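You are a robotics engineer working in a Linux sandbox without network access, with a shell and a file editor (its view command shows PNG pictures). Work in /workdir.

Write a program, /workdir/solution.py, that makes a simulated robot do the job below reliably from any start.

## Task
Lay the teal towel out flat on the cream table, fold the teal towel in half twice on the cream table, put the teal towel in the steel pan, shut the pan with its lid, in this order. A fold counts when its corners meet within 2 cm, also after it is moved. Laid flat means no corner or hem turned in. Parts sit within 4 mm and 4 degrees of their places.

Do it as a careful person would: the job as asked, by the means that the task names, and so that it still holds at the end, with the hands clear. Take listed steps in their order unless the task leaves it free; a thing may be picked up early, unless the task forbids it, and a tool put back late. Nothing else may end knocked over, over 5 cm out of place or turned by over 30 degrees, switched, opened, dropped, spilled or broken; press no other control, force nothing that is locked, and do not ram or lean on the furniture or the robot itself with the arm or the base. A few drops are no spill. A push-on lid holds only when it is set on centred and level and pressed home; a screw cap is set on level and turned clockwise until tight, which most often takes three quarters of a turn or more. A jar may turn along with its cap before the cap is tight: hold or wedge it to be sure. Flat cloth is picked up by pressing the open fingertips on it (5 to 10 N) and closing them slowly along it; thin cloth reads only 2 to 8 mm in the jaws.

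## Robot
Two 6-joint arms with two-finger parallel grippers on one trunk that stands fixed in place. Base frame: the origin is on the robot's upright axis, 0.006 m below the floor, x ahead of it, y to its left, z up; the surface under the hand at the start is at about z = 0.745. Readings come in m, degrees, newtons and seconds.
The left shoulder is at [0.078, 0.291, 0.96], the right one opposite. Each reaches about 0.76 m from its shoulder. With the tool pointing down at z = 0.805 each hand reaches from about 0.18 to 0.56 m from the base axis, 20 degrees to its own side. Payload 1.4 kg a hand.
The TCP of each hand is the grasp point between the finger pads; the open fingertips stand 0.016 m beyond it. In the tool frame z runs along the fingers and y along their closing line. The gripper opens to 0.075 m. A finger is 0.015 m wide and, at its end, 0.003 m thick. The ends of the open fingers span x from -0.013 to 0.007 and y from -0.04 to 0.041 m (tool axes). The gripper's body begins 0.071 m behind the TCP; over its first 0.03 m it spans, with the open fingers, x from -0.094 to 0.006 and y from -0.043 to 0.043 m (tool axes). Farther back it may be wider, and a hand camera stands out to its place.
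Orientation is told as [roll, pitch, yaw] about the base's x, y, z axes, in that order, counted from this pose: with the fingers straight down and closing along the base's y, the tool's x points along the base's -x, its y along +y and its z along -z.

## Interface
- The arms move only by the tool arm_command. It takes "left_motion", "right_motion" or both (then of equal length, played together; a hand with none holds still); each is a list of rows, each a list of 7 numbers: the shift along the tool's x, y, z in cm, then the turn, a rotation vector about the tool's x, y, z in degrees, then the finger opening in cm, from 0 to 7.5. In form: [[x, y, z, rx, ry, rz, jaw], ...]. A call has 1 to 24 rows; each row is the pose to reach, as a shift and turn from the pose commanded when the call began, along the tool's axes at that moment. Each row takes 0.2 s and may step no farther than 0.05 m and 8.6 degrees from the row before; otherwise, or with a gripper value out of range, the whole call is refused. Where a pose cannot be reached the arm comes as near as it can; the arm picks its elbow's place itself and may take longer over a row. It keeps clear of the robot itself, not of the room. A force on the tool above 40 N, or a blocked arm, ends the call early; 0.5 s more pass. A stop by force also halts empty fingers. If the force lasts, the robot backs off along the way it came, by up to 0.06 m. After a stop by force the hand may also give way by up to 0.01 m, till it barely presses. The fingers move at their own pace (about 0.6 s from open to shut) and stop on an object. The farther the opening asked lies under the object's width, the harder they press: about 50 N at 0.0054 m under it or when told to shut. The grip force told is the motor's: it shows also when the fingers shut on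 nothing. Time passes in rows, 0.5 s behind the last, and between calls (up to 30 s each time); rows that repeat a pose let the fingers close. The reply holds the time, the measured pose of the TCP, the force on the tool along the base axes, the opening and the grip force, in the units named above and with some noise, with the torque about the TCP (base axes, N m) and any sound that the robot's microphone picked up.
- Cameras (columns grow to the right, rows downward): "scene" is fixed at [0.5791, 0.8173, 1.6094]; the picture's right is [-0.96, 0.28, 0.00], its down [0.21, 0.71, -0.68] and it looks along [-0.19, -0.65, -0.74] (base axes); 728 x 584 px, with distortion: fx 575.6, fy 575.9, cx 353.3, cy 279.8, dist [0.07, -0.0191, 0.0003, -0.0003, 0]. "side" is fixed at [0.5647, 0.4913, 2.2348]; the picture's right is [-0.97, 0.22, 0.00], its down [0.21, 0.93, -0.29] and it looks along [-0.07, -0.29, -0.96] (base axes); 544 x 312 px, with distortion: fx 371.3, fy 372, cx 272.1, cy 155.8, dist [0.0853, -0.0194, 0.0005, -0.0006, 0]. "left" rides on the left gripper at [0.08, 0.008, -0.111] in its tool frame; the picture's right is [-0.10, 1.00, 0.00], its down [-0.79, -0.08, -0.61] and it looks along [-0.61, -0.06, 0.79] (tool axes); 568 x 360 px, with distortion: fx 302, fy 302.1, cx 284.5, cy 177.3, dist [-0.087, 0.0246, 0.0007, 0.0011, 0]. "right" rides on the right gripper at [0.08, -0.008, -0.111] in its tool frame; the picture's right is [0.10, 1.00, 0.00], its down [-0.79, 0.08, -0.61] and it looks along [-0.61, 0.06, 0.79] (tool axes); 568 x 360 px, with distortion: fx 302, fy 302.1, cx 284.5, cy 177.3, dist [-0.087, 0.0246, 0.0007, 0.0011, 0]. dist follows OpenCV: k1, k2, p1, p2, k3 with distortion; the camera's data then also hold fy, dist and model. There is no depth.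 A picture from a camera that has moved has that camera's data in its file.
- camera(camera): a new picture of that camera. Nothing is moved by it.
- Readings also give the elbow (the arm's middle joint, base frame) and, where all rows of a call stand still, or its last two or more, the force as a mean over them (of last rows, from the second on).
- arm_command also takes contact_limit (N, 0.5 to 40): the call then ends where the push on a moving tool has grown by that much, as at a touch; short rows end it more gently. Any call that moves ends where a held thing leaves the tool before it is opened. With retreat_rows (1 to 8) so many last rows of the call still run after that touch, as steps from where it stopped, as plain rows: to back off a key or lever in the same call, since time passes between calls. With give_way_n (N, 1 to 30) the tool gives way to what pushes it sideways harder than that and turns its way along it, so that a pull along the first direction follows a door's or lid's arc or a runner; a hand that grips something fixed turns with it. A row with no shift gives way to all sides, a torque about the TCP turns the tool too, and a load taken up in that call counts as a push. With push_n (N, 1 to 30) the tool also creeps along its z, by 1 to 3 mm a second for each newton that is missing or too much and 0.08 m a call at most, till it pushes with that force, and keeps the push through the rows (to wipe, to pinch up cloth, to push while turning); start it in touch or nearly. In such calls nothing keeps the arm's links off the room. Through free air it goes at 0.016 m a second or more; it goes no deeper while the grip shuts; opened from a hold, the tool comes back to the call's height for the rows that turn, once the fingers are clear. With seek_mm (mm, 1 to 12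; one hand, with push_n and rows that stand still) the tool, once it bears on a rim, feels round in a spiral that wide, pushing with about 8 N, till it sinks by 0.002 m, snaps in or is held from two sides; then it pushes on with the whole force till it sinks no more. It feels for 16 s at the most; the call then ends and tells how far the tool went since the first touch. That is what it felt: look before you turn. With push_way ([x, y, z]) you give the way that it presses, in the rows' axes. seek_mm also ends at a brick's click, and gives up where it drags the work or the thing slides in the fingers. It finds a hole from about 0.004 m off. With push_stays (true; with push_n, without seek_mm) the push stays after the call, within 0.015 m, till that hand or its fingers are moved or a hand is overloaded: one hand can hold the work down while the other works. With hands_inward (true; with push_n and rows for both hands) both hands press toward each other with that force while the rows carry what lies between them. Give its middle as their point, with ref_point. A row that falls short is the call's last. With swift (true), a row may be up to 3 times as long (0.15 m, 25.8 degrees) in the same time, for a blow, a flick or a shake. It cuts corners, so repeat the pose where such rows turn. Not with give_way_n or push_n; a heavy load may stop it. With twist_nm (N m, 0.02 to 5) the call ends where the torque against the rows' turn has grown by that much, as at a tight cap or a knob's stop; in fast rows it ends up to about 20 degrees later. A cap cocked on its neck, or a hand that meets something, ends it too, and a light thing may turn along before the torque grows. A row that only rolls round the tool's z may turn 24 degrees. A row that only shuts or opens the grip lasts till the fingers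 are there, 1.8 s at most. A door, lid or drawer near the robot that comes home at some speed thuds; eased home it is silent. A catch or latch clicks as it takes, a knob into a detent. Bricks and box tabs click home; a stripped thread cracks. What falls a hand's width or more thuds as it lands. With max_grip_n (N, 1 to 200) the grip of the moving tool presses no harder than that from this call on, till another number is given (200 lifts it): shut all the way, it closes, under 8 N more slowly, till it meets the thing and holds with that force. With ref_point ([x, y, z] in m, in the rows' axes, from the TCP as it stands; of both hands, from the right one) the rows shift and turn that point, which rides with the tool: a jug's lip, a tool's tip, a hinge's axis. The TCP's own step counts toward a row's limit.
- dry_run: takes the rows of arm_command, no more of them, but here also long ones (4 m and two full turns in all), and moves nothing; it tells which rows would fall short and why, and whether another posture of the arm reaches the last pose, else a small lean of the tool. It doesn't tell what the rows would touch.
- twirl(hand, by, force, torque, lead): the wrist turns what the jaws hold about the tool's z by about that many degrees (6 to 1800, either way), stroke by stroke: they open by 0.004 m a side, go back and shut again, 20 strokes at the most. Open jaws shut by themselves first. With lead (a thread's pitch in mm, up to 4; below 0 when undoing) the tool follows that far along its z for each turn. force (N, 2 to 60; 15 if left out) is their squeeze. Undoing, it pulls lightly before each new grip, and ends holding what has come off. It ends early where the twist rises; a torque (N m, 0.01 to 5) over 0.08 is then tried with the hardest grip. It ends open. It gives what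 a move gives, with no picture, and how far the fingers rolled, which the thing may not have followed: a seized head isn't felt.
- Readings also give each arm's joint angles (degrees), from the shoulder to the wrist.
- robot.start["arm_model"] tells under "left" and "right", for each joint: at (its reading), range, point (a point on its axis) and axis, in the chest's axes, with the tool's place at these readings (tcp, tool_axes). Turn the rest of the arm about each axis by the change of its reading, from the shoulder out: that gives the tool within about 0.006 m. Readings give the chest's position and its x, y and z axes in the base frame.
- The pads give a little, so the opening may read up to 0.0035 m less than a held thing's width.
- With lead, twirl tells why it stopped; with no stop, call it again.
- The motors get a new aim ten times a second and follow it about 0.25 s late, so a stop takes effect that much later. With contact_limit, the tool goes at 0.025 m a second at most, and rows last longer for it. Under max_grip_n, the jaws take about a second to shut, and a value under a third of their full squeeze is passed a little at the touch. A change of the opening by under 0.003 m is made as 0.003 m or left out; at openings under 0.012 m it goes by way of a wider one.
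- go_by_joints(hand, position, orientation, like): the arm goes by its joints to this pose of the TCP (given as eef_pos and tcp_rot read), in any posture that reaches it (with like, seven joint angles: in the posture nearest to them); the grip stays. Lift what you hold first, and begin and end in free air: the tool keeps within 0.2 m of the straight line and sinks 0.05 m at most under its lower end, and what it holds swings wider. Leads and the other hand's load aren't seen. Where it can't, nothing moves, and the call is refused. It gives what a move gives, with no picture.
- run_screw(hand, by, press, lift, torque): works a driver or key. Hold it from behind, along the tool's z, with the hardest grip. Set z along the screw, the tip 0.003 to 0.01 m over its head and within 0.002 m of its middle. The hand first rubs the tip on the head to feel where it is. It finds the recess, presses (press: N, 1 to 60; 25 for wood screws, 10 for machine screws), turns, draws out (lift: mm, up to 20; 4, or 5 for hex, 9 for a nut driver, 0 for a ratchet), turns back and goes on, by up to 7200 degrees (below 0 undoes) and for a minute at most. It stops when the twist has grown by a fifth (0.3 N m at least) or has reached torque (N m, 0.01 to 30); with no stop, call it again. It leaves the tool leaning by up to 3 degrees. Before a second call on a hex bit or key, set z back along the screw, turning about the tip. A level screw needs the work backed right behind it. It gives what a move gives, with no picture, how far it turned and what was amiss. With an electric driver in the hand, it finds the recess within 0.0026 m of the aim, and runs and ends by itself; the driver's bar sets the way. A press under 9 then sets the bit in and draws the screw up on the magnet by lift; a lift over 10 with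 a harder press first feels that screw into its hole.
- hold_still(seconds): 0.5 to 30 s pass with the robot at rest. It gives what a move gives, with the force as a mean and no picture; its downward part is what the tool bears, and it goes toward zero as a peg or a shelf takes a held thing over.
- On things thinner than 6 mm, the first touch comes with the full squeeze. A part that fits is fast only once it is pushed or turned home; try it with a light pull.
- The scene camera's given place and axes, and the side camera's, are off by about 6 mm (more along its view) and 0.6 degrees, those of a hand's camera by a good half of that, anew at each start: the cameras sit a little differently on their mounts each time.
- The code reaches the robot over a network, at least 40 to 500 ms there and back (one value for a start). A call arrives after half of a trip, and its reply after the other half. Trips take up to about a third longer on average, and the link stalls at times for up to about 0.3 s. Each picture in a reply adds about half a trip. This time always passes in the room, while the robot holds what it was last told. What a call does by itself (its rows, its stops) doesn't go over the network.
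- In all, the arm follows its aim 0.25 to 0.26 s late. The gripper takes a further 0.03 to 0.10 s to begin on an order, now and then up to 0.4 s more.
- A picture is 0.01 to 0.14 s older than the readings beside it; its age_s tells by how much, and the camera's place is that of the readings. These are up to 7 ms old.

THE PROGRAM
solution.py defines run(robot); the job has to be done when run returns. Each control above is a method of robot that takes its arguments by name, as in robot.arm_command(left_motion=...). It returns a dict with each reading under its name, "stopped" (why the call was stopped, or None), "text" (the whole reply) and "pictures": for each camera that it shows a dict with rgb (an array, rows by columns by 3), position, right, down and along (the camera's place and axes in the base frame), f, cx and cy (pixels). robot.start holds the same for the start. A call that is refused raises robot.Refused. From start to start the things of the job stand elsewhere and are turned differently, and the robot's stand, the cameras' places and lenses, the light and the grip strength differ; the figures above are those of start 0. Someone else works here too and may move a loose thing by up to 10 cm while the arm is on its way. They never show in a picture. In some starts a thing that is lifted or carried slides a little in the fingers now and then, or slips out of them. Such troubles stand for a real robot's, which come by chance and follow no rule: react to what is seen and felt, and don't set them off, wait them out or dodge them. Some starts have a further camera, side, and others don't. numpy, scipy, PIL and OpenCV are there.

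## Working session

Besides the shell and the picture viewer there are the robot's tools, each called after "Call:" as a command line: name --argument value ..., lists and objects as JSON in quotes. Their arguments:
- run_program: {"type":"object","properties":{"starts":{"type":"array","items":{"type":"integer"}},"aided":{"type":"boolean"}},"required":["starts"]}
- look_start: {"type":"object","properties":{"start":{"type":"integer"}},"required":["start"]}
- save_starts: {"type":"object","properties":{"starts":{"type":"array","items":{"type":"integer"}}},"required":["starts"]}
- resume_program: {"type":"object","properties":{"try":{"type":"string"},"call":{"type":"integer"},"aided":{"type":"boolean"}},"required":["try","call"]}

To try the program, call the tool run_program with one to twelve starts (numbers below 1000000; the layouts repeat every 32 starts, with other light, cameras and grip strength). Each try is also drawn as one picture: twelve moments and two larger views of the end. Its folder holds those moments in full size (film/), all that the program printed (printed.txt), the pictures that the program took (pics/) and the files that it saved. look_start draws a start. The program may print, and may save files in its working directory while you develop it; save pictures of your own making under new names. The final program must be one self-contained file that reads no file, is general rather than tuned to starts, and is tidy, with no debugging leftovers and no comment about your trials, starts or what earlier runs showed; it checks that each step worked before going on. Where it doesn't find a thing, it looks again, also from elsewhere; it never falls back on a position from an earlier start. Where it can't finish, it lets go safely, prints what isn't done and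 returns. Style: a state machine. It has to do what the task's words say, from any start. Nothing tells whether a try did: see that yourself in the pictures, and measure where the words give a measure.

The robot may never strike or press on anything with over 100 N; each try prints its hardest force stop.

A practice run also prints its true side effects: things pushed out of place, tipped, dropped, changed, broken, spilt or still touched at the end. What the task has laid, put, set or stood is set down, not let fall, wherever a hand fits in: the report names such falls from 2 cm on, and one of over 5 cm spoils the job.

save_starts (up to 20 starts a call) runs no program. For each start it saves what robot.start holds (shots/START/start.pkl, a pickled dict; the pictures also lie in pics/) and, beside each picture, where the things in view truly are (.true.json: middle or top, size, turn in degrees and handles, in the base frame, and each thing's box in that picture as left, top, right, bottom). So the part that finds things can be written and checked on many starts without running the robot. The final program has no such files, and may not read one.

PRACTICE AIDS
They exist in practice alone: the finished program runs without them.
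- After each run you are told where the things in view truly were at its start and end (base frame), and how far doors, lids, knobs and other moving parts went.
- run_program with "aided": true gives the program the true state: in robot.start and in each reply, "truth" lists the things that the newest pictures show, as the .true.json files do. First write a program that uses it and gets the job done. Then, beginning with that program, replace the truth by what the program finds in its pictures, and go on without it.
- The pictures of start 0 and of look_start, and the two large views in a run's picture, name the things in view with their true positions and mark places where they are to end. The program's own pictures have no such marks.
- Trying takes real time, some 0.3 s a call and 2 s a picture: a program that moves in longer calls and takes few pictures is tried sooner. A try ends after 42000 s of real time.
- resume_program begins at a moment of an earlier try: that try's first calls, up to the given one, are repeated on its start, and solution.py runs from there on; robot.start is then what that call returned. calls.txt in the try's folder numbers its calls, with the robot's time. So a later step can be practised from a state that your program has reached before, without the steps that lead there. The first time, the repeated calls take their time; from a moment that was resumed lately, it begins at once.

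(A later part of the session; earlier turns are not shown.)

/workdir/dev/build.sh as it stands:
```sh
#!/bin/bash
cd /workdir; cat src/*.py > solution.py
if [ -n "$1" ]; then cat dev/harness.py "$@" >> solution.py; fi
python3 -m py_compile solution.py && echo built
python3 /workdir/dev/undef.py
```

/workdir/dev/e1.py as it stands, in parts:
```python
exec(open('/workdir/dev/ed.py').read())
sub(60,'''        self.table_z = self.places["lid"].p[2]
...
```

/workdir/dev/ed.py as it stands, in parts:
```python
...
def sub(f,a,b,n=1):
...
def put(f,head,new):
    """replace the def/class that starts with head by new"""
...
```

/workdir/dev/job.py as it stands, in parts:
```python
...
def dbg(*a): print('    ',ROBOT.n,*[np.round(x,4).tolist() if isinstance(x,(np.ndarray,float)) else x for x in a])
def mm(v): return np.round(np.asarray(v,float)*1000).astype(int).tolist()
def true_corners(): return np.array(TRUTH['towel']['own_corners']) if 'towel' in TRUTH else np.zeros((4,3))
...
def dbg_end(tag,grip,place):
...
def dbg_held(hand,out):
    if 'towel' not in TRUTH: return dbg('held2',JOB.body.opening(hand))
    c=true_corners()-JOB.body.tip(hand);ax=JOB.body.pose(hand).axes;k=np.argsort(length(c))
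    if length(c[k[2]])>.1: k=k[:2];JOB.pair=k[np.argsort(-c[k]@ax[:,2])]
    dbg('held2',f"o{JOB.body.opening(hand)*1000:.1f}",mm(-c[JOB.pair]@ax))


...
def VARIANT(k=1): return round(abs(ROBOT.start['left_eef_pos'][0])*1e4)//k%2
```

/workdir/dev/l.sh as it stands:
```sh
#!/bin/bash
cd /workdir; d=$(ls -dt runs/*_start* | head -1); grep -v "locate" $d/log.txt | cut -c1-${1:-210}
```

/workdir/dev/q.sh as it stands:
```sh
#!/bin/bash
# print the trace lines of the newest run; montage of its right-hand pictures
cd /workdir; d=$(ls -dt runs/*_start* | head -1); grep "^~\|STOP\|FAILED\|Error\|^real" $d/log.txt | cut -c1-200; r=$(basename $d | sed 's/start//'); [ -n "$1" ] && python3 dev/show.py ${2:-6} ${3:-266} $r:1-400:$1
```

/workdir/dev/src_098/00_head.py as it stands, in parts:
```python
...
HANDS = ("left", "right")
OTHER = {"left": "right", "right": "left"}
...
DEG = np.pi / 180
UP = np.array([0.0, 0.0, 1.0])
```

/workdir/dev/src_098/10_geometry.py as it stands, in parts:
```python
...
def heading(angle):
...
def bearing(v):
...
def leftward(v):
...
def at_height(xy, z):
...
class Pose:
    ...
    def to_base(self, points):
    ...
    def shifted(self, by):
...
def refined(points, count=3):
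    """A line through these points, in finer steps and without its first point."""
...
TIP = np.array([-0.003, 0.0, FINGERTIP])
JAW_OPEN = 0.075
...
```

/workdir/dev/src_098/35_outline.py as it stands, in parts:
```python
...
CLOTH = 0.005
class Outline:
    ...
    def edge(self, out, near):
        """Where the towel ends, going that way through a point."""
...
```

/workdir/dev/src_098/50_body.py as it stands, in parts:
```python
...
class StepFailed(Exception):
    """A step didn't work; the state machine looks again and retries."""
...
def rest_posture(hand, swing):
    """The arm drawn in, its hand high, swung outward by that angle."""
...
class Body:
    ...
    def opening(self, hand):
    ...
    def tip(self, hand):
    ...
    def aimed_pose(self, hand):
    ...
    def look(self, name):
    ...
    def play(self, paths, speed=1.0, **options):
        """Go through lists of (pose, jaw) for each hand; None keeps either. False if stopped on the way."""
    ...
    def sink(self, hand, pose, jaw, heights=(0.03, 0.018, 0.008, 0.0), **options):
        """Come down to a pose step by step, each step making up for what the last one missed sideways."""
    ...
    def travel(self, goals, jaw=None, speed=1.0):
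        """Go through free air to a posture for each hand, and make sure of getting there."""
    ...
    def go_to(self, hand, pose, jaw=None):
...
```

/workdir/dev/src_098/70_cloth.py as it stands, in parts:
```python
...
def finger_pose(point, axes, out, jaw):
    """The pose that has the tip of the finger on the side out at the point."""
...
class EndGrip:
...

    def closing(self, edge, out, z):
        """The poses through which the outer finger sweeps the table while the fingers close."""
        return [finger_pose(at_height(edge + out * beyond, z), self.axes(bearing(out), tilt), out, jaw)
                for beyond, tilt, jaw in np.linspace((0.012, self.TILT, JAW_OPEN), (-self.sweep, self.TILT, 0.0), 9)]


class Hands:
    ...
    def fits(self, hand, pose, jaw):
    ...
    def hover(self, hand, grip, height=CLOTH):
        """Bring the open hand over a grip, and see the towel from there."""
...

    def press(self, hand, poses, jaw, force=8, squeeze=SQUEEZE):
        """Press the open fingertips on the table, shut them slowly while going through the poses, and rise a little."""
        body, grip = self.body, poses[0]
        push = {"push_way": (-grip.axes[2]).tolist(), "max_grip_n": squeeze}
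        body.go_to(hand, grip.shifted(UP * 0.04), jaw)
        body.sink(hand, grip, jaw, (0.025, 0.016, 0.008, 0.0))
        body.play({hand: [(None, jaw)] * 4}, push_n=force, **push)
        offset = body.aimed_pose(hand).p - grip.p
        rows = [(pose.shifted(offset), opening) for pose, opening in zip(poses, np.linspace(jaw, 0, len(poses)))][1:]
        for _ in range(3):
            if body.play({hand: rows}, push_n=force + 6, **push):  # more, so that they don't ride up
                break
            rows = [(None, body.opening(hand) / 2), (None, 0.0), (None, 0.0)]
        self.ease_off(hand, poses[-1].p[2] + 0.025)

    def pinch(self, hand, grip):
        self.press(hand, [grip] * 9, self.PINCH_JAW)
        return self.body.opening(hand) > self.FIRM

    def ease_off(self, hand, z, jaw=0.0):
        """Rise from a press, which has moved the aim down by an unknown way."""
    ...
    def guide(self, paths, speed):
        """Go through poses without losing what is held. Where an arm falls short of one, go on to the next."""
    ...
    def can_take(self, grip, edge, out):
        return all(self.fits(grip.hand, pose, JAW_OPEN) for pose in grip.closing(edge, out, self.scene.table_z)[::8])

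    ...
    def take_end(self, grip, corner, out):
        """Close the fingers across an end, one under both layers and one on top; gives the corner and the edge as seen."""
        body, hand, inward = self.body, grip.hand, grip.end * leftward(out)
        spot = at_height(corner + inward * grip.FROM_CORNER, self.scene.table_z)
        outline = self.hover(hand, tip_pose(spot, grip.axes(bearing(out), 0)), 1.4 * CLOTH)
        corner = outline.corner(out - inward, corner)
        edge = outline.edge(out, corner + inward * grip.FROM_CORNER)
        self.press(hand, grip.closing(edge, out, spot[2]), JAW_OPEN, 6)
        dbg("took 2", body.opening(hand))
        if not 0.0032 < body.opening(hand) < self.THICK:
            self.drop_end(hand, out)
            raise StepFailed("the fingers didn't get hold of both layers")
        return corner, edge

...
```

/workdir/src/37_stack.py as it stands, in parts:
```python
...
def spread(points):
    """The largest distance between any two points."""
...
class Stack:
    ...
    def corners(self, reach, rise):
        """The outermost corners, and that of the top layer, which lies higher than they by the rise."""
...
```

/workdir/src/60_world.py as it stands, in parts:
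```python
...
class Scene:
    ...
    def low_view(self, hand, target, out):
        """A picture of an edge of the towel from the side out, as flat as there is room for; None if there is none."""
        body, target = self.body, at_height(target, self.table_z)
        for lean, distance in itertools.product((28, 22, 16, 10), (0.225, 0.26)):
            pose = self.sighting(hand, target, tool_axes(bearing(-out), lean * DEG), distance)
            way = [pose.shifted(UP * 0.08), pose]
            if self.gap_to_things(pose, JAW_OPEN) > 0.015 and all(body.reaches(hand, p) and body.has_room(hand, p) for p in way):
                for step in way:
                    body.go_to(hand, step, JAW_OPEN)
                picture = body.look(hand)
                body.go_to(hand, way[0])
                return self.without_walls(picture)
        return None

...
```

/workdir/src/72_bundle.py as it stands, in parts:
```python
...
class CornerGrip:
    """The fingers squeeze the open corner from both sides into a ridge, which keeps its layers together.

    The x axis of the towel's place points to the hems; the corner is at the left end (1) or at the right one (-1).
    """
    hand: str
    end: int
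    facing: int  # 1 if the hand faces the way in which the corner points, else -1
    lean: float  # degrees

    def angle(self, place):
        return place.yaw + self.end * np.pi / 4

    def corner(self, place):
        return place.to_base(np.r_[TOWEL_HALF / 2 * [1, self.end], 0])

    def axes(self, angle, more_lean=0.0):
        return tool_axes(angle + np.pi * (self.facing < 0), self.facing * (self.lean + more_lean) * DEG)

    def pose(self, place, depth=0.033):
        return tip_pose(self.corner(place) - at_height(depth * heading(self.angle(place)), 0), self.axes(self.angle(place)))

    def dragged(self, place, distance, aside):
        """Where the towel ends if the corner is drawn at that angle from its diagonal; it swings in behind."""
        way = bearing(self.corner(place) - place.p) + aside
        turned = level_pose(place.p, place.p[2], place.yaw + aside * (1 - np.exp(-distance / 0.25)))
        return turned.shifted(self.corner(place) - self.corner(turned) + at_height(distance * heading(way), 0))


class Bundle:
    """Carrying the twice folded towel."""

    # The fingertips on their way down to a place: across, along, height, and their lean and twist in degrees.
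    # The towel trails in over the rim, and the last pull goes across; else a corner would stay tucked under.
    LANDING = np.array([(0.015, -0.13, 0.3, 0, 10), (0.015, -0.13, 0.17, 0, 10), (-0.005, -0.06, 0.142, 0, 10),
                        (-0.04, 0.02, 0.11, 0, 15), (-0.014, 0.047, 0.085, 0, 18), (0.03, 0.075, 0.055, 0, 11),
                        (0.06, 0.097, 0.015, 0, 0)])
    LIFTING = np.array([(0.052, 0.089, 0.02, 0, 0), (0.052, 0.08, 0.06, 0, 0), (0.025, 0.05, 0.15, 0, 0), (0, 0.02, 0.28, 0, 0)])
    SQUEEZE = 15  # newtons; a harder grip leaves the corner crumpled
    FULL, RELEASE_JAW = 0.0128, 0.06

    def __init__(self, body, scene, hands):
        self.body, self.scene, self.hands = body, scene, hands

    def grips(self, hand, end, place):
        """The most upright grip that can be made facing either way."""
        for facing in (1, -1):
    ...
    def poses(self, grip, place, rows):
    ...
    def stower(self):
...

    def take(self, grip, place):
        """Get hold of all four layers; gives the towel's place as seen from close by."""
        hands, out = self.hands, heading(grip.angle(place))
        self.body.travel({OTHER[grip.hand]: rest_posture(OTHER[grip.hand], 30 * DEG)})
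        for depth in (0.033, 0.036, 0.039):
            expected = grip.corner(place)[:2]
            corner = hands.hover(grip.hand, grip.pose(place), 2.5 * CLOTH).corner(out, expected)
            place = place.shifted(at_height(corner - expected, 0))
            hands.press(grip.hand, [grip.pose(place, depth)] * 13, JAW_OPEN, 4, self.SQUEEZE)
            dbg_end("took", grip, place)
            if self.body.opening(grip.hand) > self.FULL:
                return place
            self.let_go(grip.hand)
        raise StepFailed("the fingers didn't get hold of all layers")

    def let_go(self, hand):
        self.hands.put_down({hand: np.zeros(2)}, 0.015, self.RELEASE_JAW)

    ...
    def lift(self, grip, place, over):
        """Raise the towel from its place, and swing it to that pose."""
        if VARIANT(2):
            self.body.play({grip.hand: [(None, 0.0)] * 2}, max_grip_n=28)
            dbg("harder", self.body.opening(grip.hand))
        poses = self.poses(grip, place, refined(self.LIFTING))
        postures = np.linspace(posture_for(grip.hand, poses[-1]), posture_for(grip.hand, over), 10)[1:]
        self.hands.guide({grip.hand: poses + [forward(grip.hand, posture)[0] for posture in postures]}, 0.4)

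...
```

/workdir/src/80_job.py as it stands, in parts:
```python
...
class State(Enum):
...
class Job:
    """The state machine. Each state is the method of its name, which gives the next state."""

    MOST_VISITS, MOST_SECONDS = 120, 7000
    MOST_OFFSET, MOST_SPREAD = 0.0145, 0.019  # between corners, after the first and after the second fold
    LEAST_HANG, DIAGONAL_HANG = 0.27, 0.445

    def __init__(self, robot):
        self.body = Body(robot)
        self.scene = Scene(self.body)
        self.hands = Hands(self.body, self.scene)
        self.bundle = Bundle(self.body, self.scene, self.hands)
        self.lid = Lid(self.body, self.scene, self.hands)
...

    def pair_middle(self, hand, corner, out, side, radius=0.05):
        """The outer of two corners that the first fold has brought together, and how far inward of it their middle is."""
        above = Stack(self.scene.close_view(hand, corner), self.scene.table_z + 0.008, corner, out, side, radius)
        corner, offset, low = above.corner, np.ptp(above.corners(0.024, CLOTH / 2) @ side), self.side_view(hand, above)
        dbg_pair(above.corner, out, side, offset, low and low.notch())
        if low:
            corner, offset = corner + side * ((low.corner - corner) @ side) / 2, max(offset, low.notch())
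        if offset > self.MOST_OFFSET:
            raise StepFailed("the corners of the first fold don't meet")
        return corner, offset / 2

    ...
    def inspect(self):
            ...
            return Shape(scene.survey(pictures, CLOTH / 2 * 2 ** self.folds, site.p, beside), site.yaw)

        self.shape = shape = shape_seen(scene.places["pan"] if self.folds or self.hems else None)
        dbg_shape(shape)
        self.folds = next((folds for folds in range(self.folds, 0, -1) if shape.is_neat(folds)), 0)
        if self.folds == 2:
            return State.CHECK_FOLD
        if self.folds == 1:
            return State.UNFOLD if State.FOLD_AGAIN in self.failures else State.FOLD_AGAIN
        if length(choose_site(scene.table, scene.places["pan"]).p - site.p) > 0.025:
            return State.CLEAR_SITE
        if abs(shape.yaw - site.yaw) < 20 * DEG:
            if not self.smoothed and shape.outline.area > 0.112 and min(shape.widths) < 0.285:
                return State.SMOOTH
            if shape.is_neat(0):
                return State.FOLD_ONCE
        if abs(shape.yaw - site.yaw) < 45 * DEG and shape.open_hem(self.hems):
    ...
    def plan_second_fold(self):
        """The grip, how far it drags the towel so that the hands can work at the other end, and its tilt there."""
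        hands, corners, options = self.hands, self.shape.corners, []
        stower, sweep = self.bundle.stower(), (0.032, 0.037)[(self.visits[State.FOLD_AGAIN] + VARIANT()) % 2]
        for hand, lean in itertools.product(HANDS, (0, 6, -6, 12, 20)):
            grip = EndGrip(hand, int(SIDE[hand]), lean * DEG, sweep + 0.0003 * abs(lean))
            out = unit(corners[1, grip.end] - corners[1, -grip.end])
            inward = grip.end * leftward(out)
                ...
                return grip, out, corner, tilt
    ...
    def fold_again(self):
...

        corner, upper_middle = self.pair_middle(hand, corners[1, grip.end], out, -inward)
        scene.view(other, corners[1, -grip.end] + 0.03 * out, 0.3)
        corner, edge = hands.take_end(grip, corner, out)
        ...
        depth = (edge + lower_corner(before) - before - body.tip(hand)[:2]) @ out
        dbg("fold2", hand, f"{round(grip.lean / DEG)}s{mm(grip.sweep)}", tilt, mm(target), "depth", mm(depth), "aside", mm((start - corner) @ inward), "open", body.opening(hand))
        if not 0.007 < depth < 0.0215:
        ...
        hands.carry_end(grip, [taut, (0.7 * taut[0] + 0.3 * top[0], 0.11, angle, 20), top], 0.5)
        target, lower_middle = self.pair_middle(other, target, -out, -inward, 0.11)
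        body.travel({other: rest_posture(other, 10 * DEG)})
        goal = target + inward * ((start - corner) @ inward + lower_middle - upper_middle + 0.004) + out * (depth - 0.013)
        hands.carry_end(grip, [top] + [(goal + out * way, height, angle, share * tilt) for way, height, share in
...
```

```bash
cd /workdir && grep -c "lower layer came along" runs/09[89]_*/log.txt | grep -v ":0"; grep -h " UNFOLD" runs/09[89]_*/log.txt | wc -l; for f in runs/09[89]_*/log.txt; do s=${f#runs/}; echo -n "${s%/*}" | sed 's/_start/_/'; grep " pair " $f | sed 's/  */ /g; s/ pair//; s/, /,/g; s/\],\[/|/; s/\[\[//; s/\]\]/;/' | tr -d '\n'; echo; done
```

```text
16
098_33 213 2 11 -5,-2|2,-2; 235 1 4 -2,6|2,6;
098_34
098_35 381 6 1 4,-2|-1,-2; 403 1 3 3,6|5,6; 623 2 1 2,-4|4,-3; 641 1 None -4,7|3,6;
098_36 311 3 2 0,-3|0,2; 329 4 None 3,-2|5,-2;
098_37 376 2 3 2,0|-3,1; 529 4 1 3,-1|3,0; 551 2 0 -2,6|-11,-4;
098_38 229 1 3 3,-5|3,-1; 344 7 8 7,-7|3,-2; 363 7 None -1,17|5,15; 680 4 3 3,-3|5,-2;
098_39 296 2 1 -1,-1|2,-1; 407 3 0 1,-2|-2,-2; 430 1 7 -4,-1|1,2; 700 1 9 -6,2|3,0; 723 18 2 5,-1|0,3;
098_40 250 1 9 -6,3|2,4; 272 1 12 -7,2|1,2; 534 11 10 -7,7|2,2; 556 5 0 0,-1|-8,3;
098_41 258 2 12 -7,-1|2,-3; 280 1 3 1,4|2,7;
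098_42 289 8 3 6,-2|-3,3; 398 6 1 7,-5|1,2; 421 7 3 0,3|3,-3; 598 2 13 -10,1|3,1; 710 2 10 -5,-2|3,1;
098_43 245 4 5 4,-3|1,0; 268 2 11 -10,3|1,1; 446 4 2 3,-2|-1,1; 469 2 10 -10,1|1,0;
098_44 217 2 4 0,-2|4,0; 236 13 None -10,7|2,3; 486 9 3 2,1|3,-7; 508 11 3 2,1|-9,7;
099_34 291 8 2 4,-3|-7,0; 310 6 None 2,2|5,-2; 623 2 2 3,-4|1,-3; 646 3 1 1,0|-12,-4; 900 3 2 5,-6|2,-2;
099_39 575 1 0 2,-1|0,-3; 600 10 2 4,4|-8,6; 945 1 10 -1,-5|2,1; 970 2 10 -10,3|1,-1;
099_43 349 11 21 1,-1|-15,2; 541 6 3 1,-1|-9,-2; 566 10 2 2,2|-8,4;
099_45 549 2 3 3,1|0,-7; 571 8 6 2,-3|-3,5;
099_46 223 2 3 0,-4|0,-1; 460 2 6 -4,-3|1,-1; 482 2 9 -6,5|0,2;
099_47 873 4 0 2,-1|-3,-6; 896 20 1 4,5|-23,4;
099_48 345 2 10 -7,3|2,1; 522 3 4 -1,3|3,0; 544 3 7 -3,1|4,4;
099_49 262 3 3 4,-6|1,-1; 284 13 13 0,7|-11,12; 478 3 6 -3,-2|0,-2; 501 3 10 -13,5|-3,5; 783 16 1 1,0|-18,-1; 882 1 3 -5,0|-1,-2; 905 1 2 -7,6|-8,7;
099_50 231 0 5 -1,3|3,1; 253 1 0 1,1|-1,2;
099_51 275 1 2 3,-10|5,-3; 385 0 2 7,-10|6,-3; 407 18 18 1,5|19,-30; 622 1 15 -2,-6|4,-2; 719 1 10 1,-7|5,-2; 741 7 1 1,5|3,1;
099_53 261 2 15 -12,0|-1,-1; 374 6 1 1,-1|-6,-2; 397 13 2 2,3|-2,4; 731 1 3 -1,-2|2,1;
099_54 710 2 12 -7,1|1,-1; 826 2 20 -8,2|1,-1;
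```

```bash
cd /workdir && cp -r src dev/src_099 && cat > /tmp/e.py <<'E'
exec(open('/workdir/dev/ed.py').read())
sub(70,'''    lean: float
    sweep: float  # how far inward of the edge the outer finger ends

    TILT, FROM_CORNER = 28, 0.048
''','''    lean: float

    TILT, FROM_CORNER = 28, 0.048
    # How far beyond the edge the outer finger is, and the opening. It is narrow, so that no hump gets between the fingers.
    BITE = np.vstack([np.linspace((0.012, 0.038), (-0.008, 0.034), 4), np.linspace((-0.01, 0.027), (-0.02, 0.0), 5)])
''')
put(70,'def closing','''
    def closing(self, edge, out, z):
        """The poses and openings through which the outer finger sweeps the table."""
        return [(finger_pose(at_height(edge + out * beyond, z), self.axes(bearing(out), self.TILT), out, jaw), jaw)
                for beyond, jaw in self.BITE]
''')
put(70,'def press','''
    def press(self, hand, steps, force=8, squeeze=SQUEEZE):
        """Press the open fingertips on the table, shut them through these steps of (pose, opening), and rise a little."""
        body, (grip, jaw) = self.body, steps[0]
        push = {"push_way": (-grip.axes[2]).tolist(), "max_grip_n": squeeze}
        body.go_to(hand, grip.shifted(UP * 0.04), jaw)
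        body.sink(hand, grip, jaw, (0.025, 0.016, 0.008, 0.0))
        body.play({hand: [(None, jaw)] * 4}, push_n=force, **push)
        offset = body.aimed_pose(hand).p - grip.p
        rows = [(pose.shifted(offset), opening) for pose, opening in steps[1:]]
        for _ in range(3):
            if body.play({hand: rows}, push_n=force + 6, **push):  # more, so that they don't ride up
                break
            rows = [(None, body.opening(hand) / 2), (None, 0.0), (None, 0.0)]
        self.ease_off(hand, steps[-1][0].p[2] + 0.025)
''')
sub(70,'self.press(hand, [grip] * 9, self.PINCH_JAW)','self.press(hand, [(grip, jaw) for jaw in np.linspace(self.PINCH_JAW, 0, 9)])')
sub(70,'all(self.fits(grip.hand, pose, JAW_OPEN) for pose in grip.closing','all(self.fits(grip.hand, pose, jaw + 0.01) for pose, jaw in grip.closing')
sub(70,'spot[2]), JAW_OPEN, 6)','spot[2]), 6)')
sub(72,'[grip.pose(place, depth)] * 13, JAW_OPEN, 4, self.SQUEEZE)','[(grip.pose(place, depth), jaw) for jaw in np.linspace(JAW_OPEN, 0, 13)], 4, self.SQUEEZE)')
sub(72,'''        if VARIANT(2):
            self.body.play({grip.hand: [(None, 0.0)] * 2}, max_grip_n=28)
            dbg("harder", self.body.opening(grip.hand))
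''','')
sub(72,'0.0128','0.011')
sub(80,"stower, sweep = self.bundle.stower(), (0.032, 0.037)[(self.visits[State.FOLD_AGAIN] + VARIANT()) % 2]","stower = self.bundle.stower()")
sub(80,", lean * DEG, sweep + 0.0003 * abs(lean))",", lean * DEG)")
sub(80,'f"{round(grip.lean / DEG)}s{mm(grip.sweep)}"','round(grip.lean / DEG)')
sub(80,'''        if offset > self.MOST_OFFSET:
            raise StepFailed("the corners of the first fold don't meet")
        return corner, offset / 2''','''        return corner, offset''')
sub(80,'def pair_middle(','def pair(');sub(80,"and how far inward of it their middle is","and how far inward of it the other is")
sub(80,'''        corner, upper_middle = self.pair_middle(hand, corners[1, grip.end], out, -inward)
''','''        corner, upper_offset = self.pair(hand, corners[1, grip.end], out, -inward)
        if upper_offset > self.MOST_OFFSET:
            return State.UNFOLD
''')
sub(80,'target, lower_middle = self.pair_middle(','target, lower_offset = self.pair(')
sub(80,'lower_middle - upper_middle','(lower_offset - upper_offset) / 2')
sub(80,'0.0145, 0.019','0.0125, 0.019')
sub(80,'State.UNFOLD if State.FOLD_AGAIN in self.failures else','State.UNFOLD if self.failures.count(State.FOLD_AGAIN) > 1 else')
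E
python3 /tmp/e.py; cat dev/y_lib.py; cat dev/t81.py | head -30; cat dev/t75.py
```

```text
MAX_T=9000;STOP_AT=('recover','fetch_lid','inspect')
def begin(self,h):
    global b,H,z,out,acr,e,hand,S
    S=self.scene;hand=h;b,H,z,e=self.body,self.hands,self.scene.table_z,self.end;out=-e*self.shape.along;acr=self.shape.across
    b.travel({OTHER[h]:rest_posture(OTHER[h],30*DEG)});b.look('scene');self.order=np.argsort(true_corners()[:,2])
def tr(tag,look=None,u=None):
    if look: b.look(look)
    u=out if u is None else u;c=(true_corners()-UP*z)[JOB.order];d=c[:,:2]-c[:,:2].mean(0);a=e*leftward(u)
    print(f"~{ROBOT.n} {tag} o{b.opening(hand)*1000:.1f} lat",*mm(d@a),'| long',*mm(-d@u),'| z',*mm(c[:,2]),'| G',mm(spread(d)))
def take(self,g,frac=.5):
    c=self.shape.corners;spot=at_height(frac*c[1,-e]+(1-frac)*c[-1,-e],z)
    o=H.hover(hand,tip_pose(spot,g.axes(bearing(out),0)),.012);edge=o.edge(out,spot[:2])
    H.press(hand,g.closing(edge,out,z),JAW_OPEN,6);return b.tip(hand)[:2]
def path(g,p,u,rows,speed=.4): H.carry_end(g,[(p+u*s,h,bearing(u),t) for s,h,t in rows],speed)
def corner_frame(self):
    global o,corner,diag,w,J
    o=-out;corner=self.shape.corners[1,e];diag=unit(o+acr);J=JAW_OPEN;w=unit(.19*o+.12*acr)
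def squeeze(d=.033,force=4,look=None):
    global corner,p
    g=H.grip_pose(hand,corner-d*diag,bearing(diag),0);corner=H.hover(hand,g,.012).corner(diag,corner)
    g=H.grip_pose(hand,corner-d*diag,bearing(diag),0);H.press(hand,[g]*13,J,force);tr('took',look);p=b.tip(hand)[:2]
def fly(rows,speed=.4,way=None):
    way=w if way is None else way
    H.guide({hand:[b.reaching_pose(hand,at_height(p+way*s,z+h),tool_axes(bearing(diag),l*DEG)) for s,h,l in refined(np.array(rows,float))]},speed)
def fly2(rows,speed=.4,at=None,u=None):
    u=o if u is None else u;a=-e*leftward(u);at=p if at is None else at
    H.guide({hand:[b.reaching_pose(hand,at_height(at+u*s+a*t,z+h),tool_axes(bearing(u+a)-e*y*DEG,l*DEG,e*r*DEG)) for s,t,h,l,r,y in refined(np.array(rows,float))]},speed)
def flat(): T=TRUTH['towel'];return f"open {T['lies_open']} h{mm(T['top_z']-z)} sides {mm(length(np.diff(np.array(T['corners']+T['corners'][:1])[:,:2],axis=0)))}"
exec(open('/workdir/dev/t56.py').read())
S=[o for o in O if len(o['T'])==4 and o['el']>55 and o['dist']<.45];rows=[]
for o in S:
    p=pic(o);d=(o['T'].mean(0)-o['mid'])[:2];h=o['z']+.018;T=o['T'][:,:2]
    try:
        ol=Outline([p],h,T.mean(0),.12);c,dg=ol.tip(unit(d),T.mean(0),.05)
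        e=-1 if wrap(bearing(dg)-bearing(d))>0 else 1
        out=heading(bearing(d)+e*34*DEG);side=-e*leftward(out)
        s=Stack(p,h,c,out,side)
    except StepFailed: continue
    v=p.camera.p-at_height(s.corner,h);sl=v[:2]/v[2]
    sc=(s.last_edges(s.cloth,s.grey)+.02)*(s.last_edges(s.cloth.T,s.grey.T).T+.02)
    rows.append(dict(run=o['run'],n=o['n'],inpan=o['inpan'],dist=o['dist'],sl=sl,out=out,side=side,sc=sc,grid=s.grid,st=s.sticking_out(.25,.5,.75),T=o['T']-UP*o['z']))
pickle.dump(rows,open('/workdir/dev/rows.pkl','wb'));print(len(rows))
exec(open('/workdir/dev/load.py').read())
import time
seen=set()
for k in sys.argv[1:]:
 for run in runs(k):
    R=None
    for n in logs(run,'FOLD_AGAIN')[:1]:
        if run[4:] in seen: continue
        seen.add(run[4:]);j,R=job_at(run,n,R);B=j.bundle=Bundle(j.body,j.scene,j.hands);S=j.scene;t=time.time();j.failures=[]
        try:
            g,out,c,tilt=j.plan_second_fold();inw=g.end*leftward(out);place=level_pose(c+TOWEL_HALF/2@[inw,out],S.table_z,bearing(-inw))
            d=B.plan(B.grips('right',-g.end,place))
            o=f"{g.hand[0]} l{g.lean/DEG:.0f} t{tilt} {c.round(2)} drag {length(c-j.shape.corners[1,-g.end]):.2f} topan {outside(S.places['pan'],OUTER_HALF,c):.2f} "+(f"f{d[0].facing} l{d[0].lean} c{B.landing(*d[:2])[0]:.0f}" if d else 'RELAY')
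        except StepFailed as e:o=e
        print(run[9:],o,f'{time.time()-t:.1f}s')
```

```bash
cd /workdir && cat >> dev/z_lib.py <<'E'
def squeeze(job,depth,aside,force=4,sq=15,jaw=JAW_OPEN,hang=False):
    B,H,b=job.bundle,job.hands,job.body;place=job.laid;grip=min((g for h in HANDS for g in B.grips(h,job.end,place)),key=lambda g:abs(g.lean));hand=grip.hand;out=heading(grip.angle(place))
    b.travel({OTHER[hand]:rest_posture(OTHER[hand],30*DEG)});e=grip.corner(place)[:2];corner=H.hover(hand,grip.pose(place),2.5*CLOTH).corner(out,e)
    job.laid=place=place.shifted(at_height(corner-e,0));k=np.argsort(true_corners()[:,2]);pose=grip.pose(place,depth).shifted(at_height(aside*leftward(out),0))
    def st(o=None):
        c=true_corners()[k];d=c-(pose.to_base(TIP) if o is None else o);return f"G{spread(c[:,:2])*1e3:.0f} "+' '.join(','.join(map(str,v)) for v in mm(np.c_[d[:,:2]@leftward(out),d[:,:2]@out,d[:,2]]))
    o=st();H.press(hand,[(pose,j) for j in np.linspace(jaw,0,13)],force,sq);b.look(hand);o+=f" | o{b.opening(hand)*1e3:.1f} "+st(b.tip(hand))
    if hang:
        rows=np.vstack([B.LIFTING,(0,.0,.28,0,10),(-.02,-.02,.17,0,10),B.LANDING[3:]])
        H.guide({hand:B.poses(grip,place,refined(rows))},.4);o+=f" o{b.opening(hand)*1e3:.1f}"
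    B.let_go(hand);b.look(hand);print(f"~{ROBOT.n} {hand[0]} d{mm(depth)} a{mm(aside)} f{force}",o,'|',st())
E
cat > dev/z6.py <<'E'
def _f(self):
    for d,a in ((.048,0),(.048,.006),(.055,-.006),(.042,0)): squeeze(self,d,a)
    return State.STOW
def after(job,name,nxt):
    return _f(job) if name=='fold_again' and job.folds==2 else nxt
E
dev/build.sh dev/snap.py dev/job.py dev/z_lib.py dev/z6.py
```

```text
built
undefined set() set() unused {'bite', 'scoop', 'trial', 'VARIANT'}
```

Call:
resume_program --try "099_start34" --call 285 --aided true

```text
start 34: the program ran to its end; ended at 523 s after 24 calls; force stops 0; side effects: face towel is still touched; picture: runs/106_start34/film.png
truly, at the start (base frame, m): teal towel middle [0.397, 0.07, 0.76], its own corners [[0.495, 0.107, 0.743], [0.384, -0.011, 0.741], [0.442, 0.024, 0.789], [0.316, 0.199, 0.741]], 26% lying open; cream table top [0.478, 0.038, 0.738], turned -87.0 degrees; steel pan top [0.319, -0.289, 0.742], turned -176.0 degrees; steel pan middle [0.319, -0.289, 0.768], turned -176.0 degrees; clear pan lid middle [0.394, 0.478, 0.758], turned 11.0 degrees
truly, at the end (base frame, m): teal towel middle [0.388, 0.35, 0.798], its own corners [[0.433, 0.483, 0.958], [0.463, 0.158, 0.748], [0.46, 0.155, 0.741], [0.441, 0.494, 0.947]], 39% lying open; cream table top [0.478, 0.038, 0.738], turned -87.0 degrees; steel pan top [0.319, -0.289, 0.742], turned -176.0 degrees; steel pan middle [0.319, -0.289, 0.768], turned -176.0 degrees; clear pan lid middle [0.344, 0.524, 0.758], turned 94.0 degrees
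 2616, in go
    try: nxt=fn(self)
             ~~^^^^^^
  File "solution.py", line 2386, in fold_again
    target, lower_offset = self.pair(other, target, -out, -inward, 0.11)
                           ~~~~~~~~~^^^^^^^^^^^^^^^^^^^^^^^^^^^^^^^^^^^^
TypeError: 'numpy.ndarray' object is not callable
```

```bash
cd /workdir; dev/l.sh | grep -v "^~" | cut -c1-150; dev/q.sh lc 6 266
```

```text
1 t494 FOLD_AGAIN 
     7 pair 8 2 [[3, -4], [-8, -1]]
     20 took 2 0.004
     20 held2 o4.0 [[45, -14, 0], [38, -4, 10]]
     23 fold2 left 0 -40 [449, 190] depth 11 aside 42 open 0.004
Traceback (most recent call last):
  File "solution.py", line 2564, in go
    ROBOT = Logged(robot); fn(ROBOT)
                           ~~^^^^^^^
  File "solution.py", line 2643, in run
    JOB.run()
    ~~~~~~~^^
  File "solution.py", line 2045, in run
    self.state = getattr(self, self.state.name.lower())()
                 ~~~~~~~~~~~~~~~~~~~~~~~~~~~~~~~~~~~~~~^^
  File "solution.py", line 2616, in go
    try: nxt=fn(self)
             ~~^^^^^^
  File "solution.py", line 2386, in fold_again
    target, lower_offset = self.pair(other, target, -out, -inward, 0.11)
                           ~~~~~~~~~^^^^^^^^^^^^^^^^^^^^^^^^^^^^^^^^^^^^
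TypeError: 'numpy.ndarray' object is not callable
real 43 cpu 2
TypeError: 'numpy.ndarray' object is not callable
real 43 cpu 2
```

View /workdir/dev/t.png

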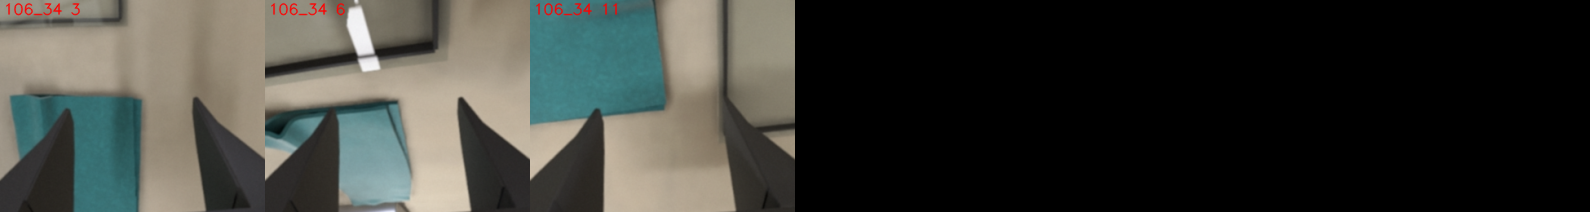

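```bash
cd /workdir && sed -i 's/JOB\.pair/JOB.two/g' dev/job.py; dev/build.sh dev/snap.py dev/job.py dev/z_lib.py dev/z6.py
```

```text
built
undefined set() set() unused {'trial', 'bite', 'VARIANT', 'scoop'}
```

Call:
resume_program --try "099_start34" --call 285 --aided true

```text
start 34: the program ran to its end; ended at 642 s after 96 calls; force stops 0; side effects: none; picture: runs/107_start34/film.png
truly, at the start (base frame, m): teal towel middle [0.397, 0.07, 0.76], its own corners [[0.495, 0.107, 0.743], [0.384, -0.011, 0.741], [0.442, 0.024, 0.789], [0.316, 0.199, 0.741]], 26% lying open; cream table top [0.478, 0.038, 0.738], turned -87.0 degrees; steel pan top [0.319, -0.289, 0.742], turned -176.0 degrees; steel pan middle [0.319, -0.289, 0.768], turned -176.0 degrees; clear pan lid middle [0.394, 0.478, 0.758], turned 11.0 degrees
truly, at the end (base frame, m): teal towel middle [0.401, 0.24, 0.751], its own corners [[0.44, 0.131, 0.769], [0.464, 0.134, 0.748], [0.462, 0.133, 0.741], [0.458, 0.136, 0.784]], 25% lying open; cream table top [0.478, 0.038, 0.738], turned -87.0 degrees; steel pan top [0.319, -0.289, 0.742], turned -176.0 degrees; steel pan middle [0.319, -0.289, 0.768], turned -176.0 degrees; clear pan lid middle [0.344, 0.524, 0.758], turned 94.0 degrees
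```

```bash
cd /workdir; dev/l.sh | grep -v "^~" | cut -c1-150 | tail -8; dev/q.sh lc 6 266
```

```text
     7 pair 8 2 [[3, -4], [-8, -1]]
     20 took 2 0.0037
     20 held2 o3.7 [[46, -13, 1], [38, -5, 10]]
     23 fold2 left 0 -40 [449, 190] depth 10 aside 42 open 0.0037
     26 pair 4 None [[1, 2], [4, -1]]
     28 held2 o3.2 [[46, -1, 12], [40, 6, 11]]
96 stop at stow
real 441 cpu 3
~46 l d48 a0 f4 G20 -2,42,1 3,42,6 -16,47,13 2,45,18 | o15.2 G30 -6,50,-18 1,48,-10 -7,20,27 3,23,34 | G16 0,46,1 6,45,6 -10,46,29 3,48,26
~63 l d48 a6 f4 G16 -8,39,1 -1,38,6 -4,41,26 -18,39,29 | o12.3 G24 5,41,-14 10,37,0 0,26,36 -7,20,26 | G28 -13,42,1 -7,42,9 -8,37,37 -30,26,31
~79 l d55 a-6 f4 G28 4,47,1 9,47,9 -14,30,31 9,42,37 | o16.8 G29 -15,47,-13 8,46,0 -9,22,36 4,33,37 | G32 2,48,1 10,49,9 -16,31,26 8,47,37
~96 l d42 a0 f4 G32 -4,30,1 4,30,9 -22,12,26 2,28,37 | o12.5 G25 2,28,10 2,29,18 -6,6,32 -2,20,50 | G24 -13,39,1 -11,40,8 -29,25,29 -13,34,44
real 441 cpu 3
```

View /workdir/dev/t.png

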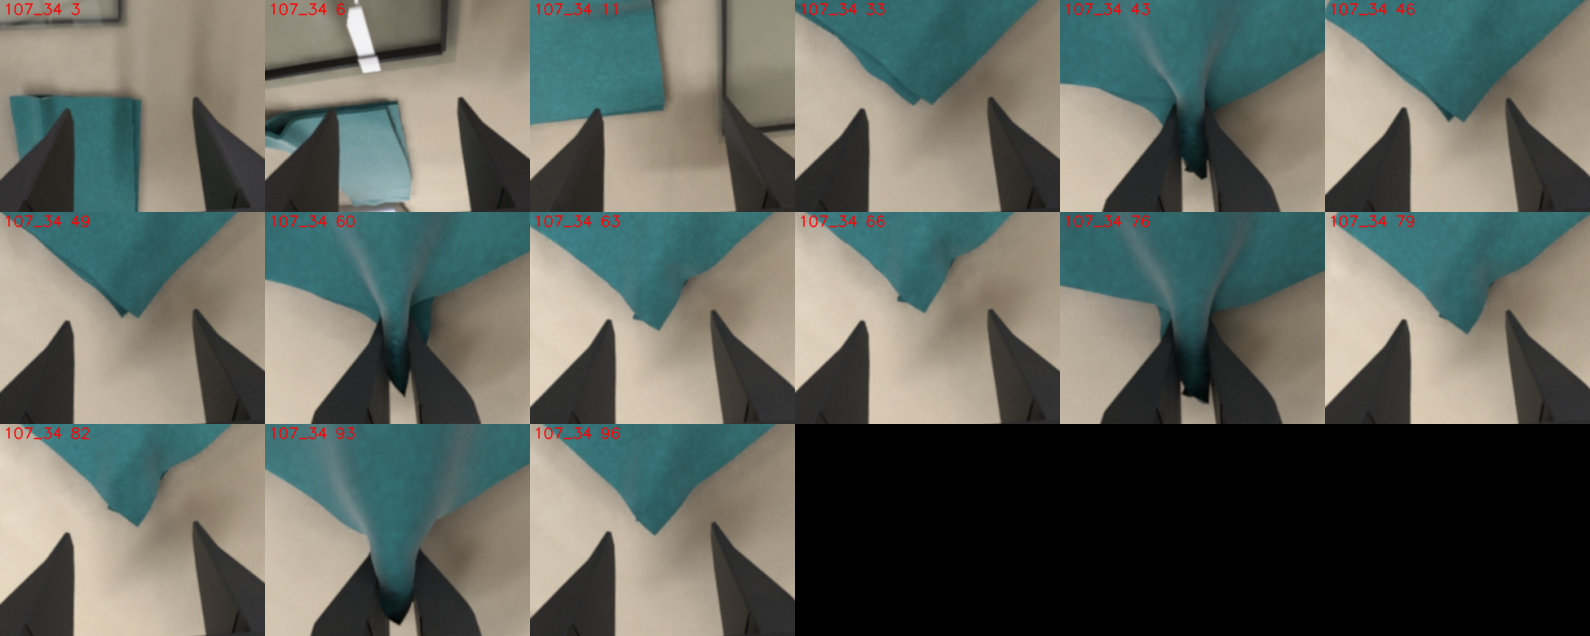

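```bash
cd /workdir; grep -n "^TIP\|^FINGERTIP\|FINGERTIP =" src/*.py; cat > /tmp/e.py <<'E'
exec(open('/workdir/dev/ed.py').read())
put(72,'def take','''
    def take(self, grip, place):
        """Get hold of all four layers; gives the towel's place as seen from close by."""
        hands, ways = self.hands, (place.axes[:2, 0], grip.end * place.axes[:2, 1])
        self.body.travel({OTHER[grip.hand]: rest_posture(OTHER[grip.hand], 30 * DEG)})
        expected = grip.corner(place)[:2]
        outline = hands.hover(grip.hand, grip.pose(place), 2 * CLOTH)
        tip = outline.corner(sum(ways), expected)
        corner = sum(way * (outline.edge(way, tip - 0.045 * other) @ way) for way, other in (ways, ways[::-1]))
        place = place.shifted(at_height(corner - expected, 0))
        hands.press(grip.hand, [(grip.pose(place, depth), jaw) for depth, jaw in self.GATHERING], 4, self.SQUEEZE)
        dbg_end("took", grip, place)
        if self.body.opening(grip.hand) < self.FULL:
            self.let_go(grip.hand)
            raise StepFailed("the fingers didn't get hold of all layers")
        return place
''')
sub(72,'''    SQUEEZE = 15 ''','''    # Depths from the corner and openings. The fingertips land beside the towel, or they would miss its lowest layer.
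    GATHERING = np.vstack([np.linspace((0.023, JAW_OPEN), (0.033, JAW_OPEN), 3), np.linspace((0.036, 0.069), (0.038, 0.0), 12)])
    SQUEEZE = 15 ''')
put('dev/z_lib.py','def squeeze','''
def squeeze(job,hang=False):
    B,H,b=job.bundle,job.hands,job.body;place=job.laid;grip=min((g for h in HANDS for g in B.grips(h,job.end,place)),key=lambda g:abs(g.lean));hand=grip.hand;out=heading(grip.angle(place))
    b.look(hand);k=np.argsort(true_corners()[:,2])
    def st(o=None):
        c=true_corners()[k];d=c-(at_height(c.mean(0),place.p[2]) if o is None else o);return f"G{spread(c[:,:2])*1e3:.0f} "+' '.join(','.join(map(str,v)) for v in mm(np.c_[d[:,:2]@leftward(out),d[:,:2]@out,d[:,2]]))
    o=st();job.laid=place=B.take(grip,place);o+=f" | o{b.opening(hand)*1e3:.1f} "+st(b.tip(hand))
    if hang:
        rows=np.vstack([B.LIFTING,(0,-.08,.28,0,10),(0,-.08,.2,0,10),B.LANDING[2:]])
        H.guide({hand:B.poses(grip,place,refined(rows))},.4);o+=f" o{b.opening(hand)*1e3:.1f}"
    B.let_go(hand);b.look(hand);print(f"~{ROBOT.n} {hand[0]}",o,'|',st())
''')
E
python3 /tmp/e.py; cat > dev/z6.py <<'E'
Bundle.FULL=.003
def _f(self):
    for h in (0,0,1): squeeze(self,h)
    return State.STOW
def after(job,name,nxt):
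    return _f(job) if name=='fold_again' and job.folds==2 else nxt
E
dev/build.sh dev/snap.py dev/job.py dev/z_lib.py dev/z6.py
```

```text
src/10_geometry.py:115:FINGERTIP = 0.016
src/10_geometry.py:116:TIP = np.array([-0.003, 0.0, FINGERTIP])
src/40_calibration.py:5:TIP_CORNERS = np.array([[0.006, 0.039, FINGERTIP], [0.006, -0.039, FINGERTIP]])
built
undefined set() set() unused {'trial', 'bite', 'scoop', 'VARIANT'}
```

Call:
resume_program --try "099_start34" --call 285 --aided true

```text
start 34: the program ran to its end; ended at 629 s after 86 calls; force stops 0; side effects: none; picture: runs/108_start34/film.png
truly, at the start (base frame, m): teal towel middle [0.397, 0.07, 0.76], its own corners [[0.495, 0.107, 0.743], [0.384, -0.011, 0.741], [0.442, 0.024, 0.789], [0.316, 0.199, 0.741]], 26% lying open; cream table top [0.478, 0.038, 0.738], turned -87.0 degrees; steel pan top [0.319, -0.289, 0.742], turned -176.0 degrees; steel pan middle [0.319, -0.289, 0.768], turned -176.0 degrees; clear pan lid middle [0.394, 0.478, 0.758], turned 11.0 degrees
truly, at the end (base frame, m): teal towel middle [0.4, 0.25, 0.753], its own corners [[0.462, 0.136, 0.755], [0.456, 0.137, 0.746], [0.455, 0.141, 0.741], [0.468, 0.147, 0.764]], 25% lying open; cream table top [0.478, 0.038, 0.738], turned -87.0 degrees; steel pan top [0.319, -0.289, 0.742], turned -176.0 degrees; steel pan middle [0.319, -0.289, 0.768], turned -176.0 degrees; clear pan lid middle [0.344, 0.524, 0.758], turned 94.0 degrees
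```

```bash
cd /workdir; dev/l.sh | grep "held2\|fold2" | cut -c1-150; dev/q.sh lc 6 266; python3 dev/t89.py 108
```

```text
     20 held2 o3.7 [[47, -12, 1], [39, -4, 10]]
     23 fold2 left 0 -40 [449, 190] depth 12 aside 43 open 0.0037
     28 held2 o3.2 [[46, 0, 12], [41, 7, 13]]
~47 l G17 1,-2,1 5,-2,6 -11,3,13 6,2,18 | o6.0 G4 0,6,1 1,5,6 -1,7,23 1,4,22 | G8 0,-1,1 1,-1,7 -4,1,24 4,1,25
~65 l G8 0,-1,1 1,-1,7 -4,1,24 4,1,25 | o7.5 G9 2,14,2 2,14,12 -1,18,19 -3,9,36 | G11 -1,-2,1 0,0,7 -5,2,18 6,0,26
~86 l G11 -1,-2,1 0,0,7 -5,2,18 6,0,26 | o7.7 G10 3,14,2 1,14,14 -2,15,25 -3,5,46 o7.5 | G16 -3,-4,1 -5,-1,6 -2,4,15 10,1,24
real 331 cpu 3
34   44 l+1 l1 o 6.0 0,-1F2r0 -2,-2F12r-1 | -4,8 0,8 -16,13 1,11 | 0,6,1 1,5,6 -1,8,23 1,4,22
34   62 l+1 l0 o 7.5 0,-1F3r0 -2,-2F11r-1 | -9,14 -8,14 -13,16 -5,16 | 3,14,2 2,14,12 -1,18,19 -3,9,36
34   80 l+1 l0 o 7.7 0,-1F4r0 -1,-2F11r-1 | -10,12 -8,14 -13,16 -3,14 | 3,14,2 1,14,14 -2,15,25 -3,5,46
```

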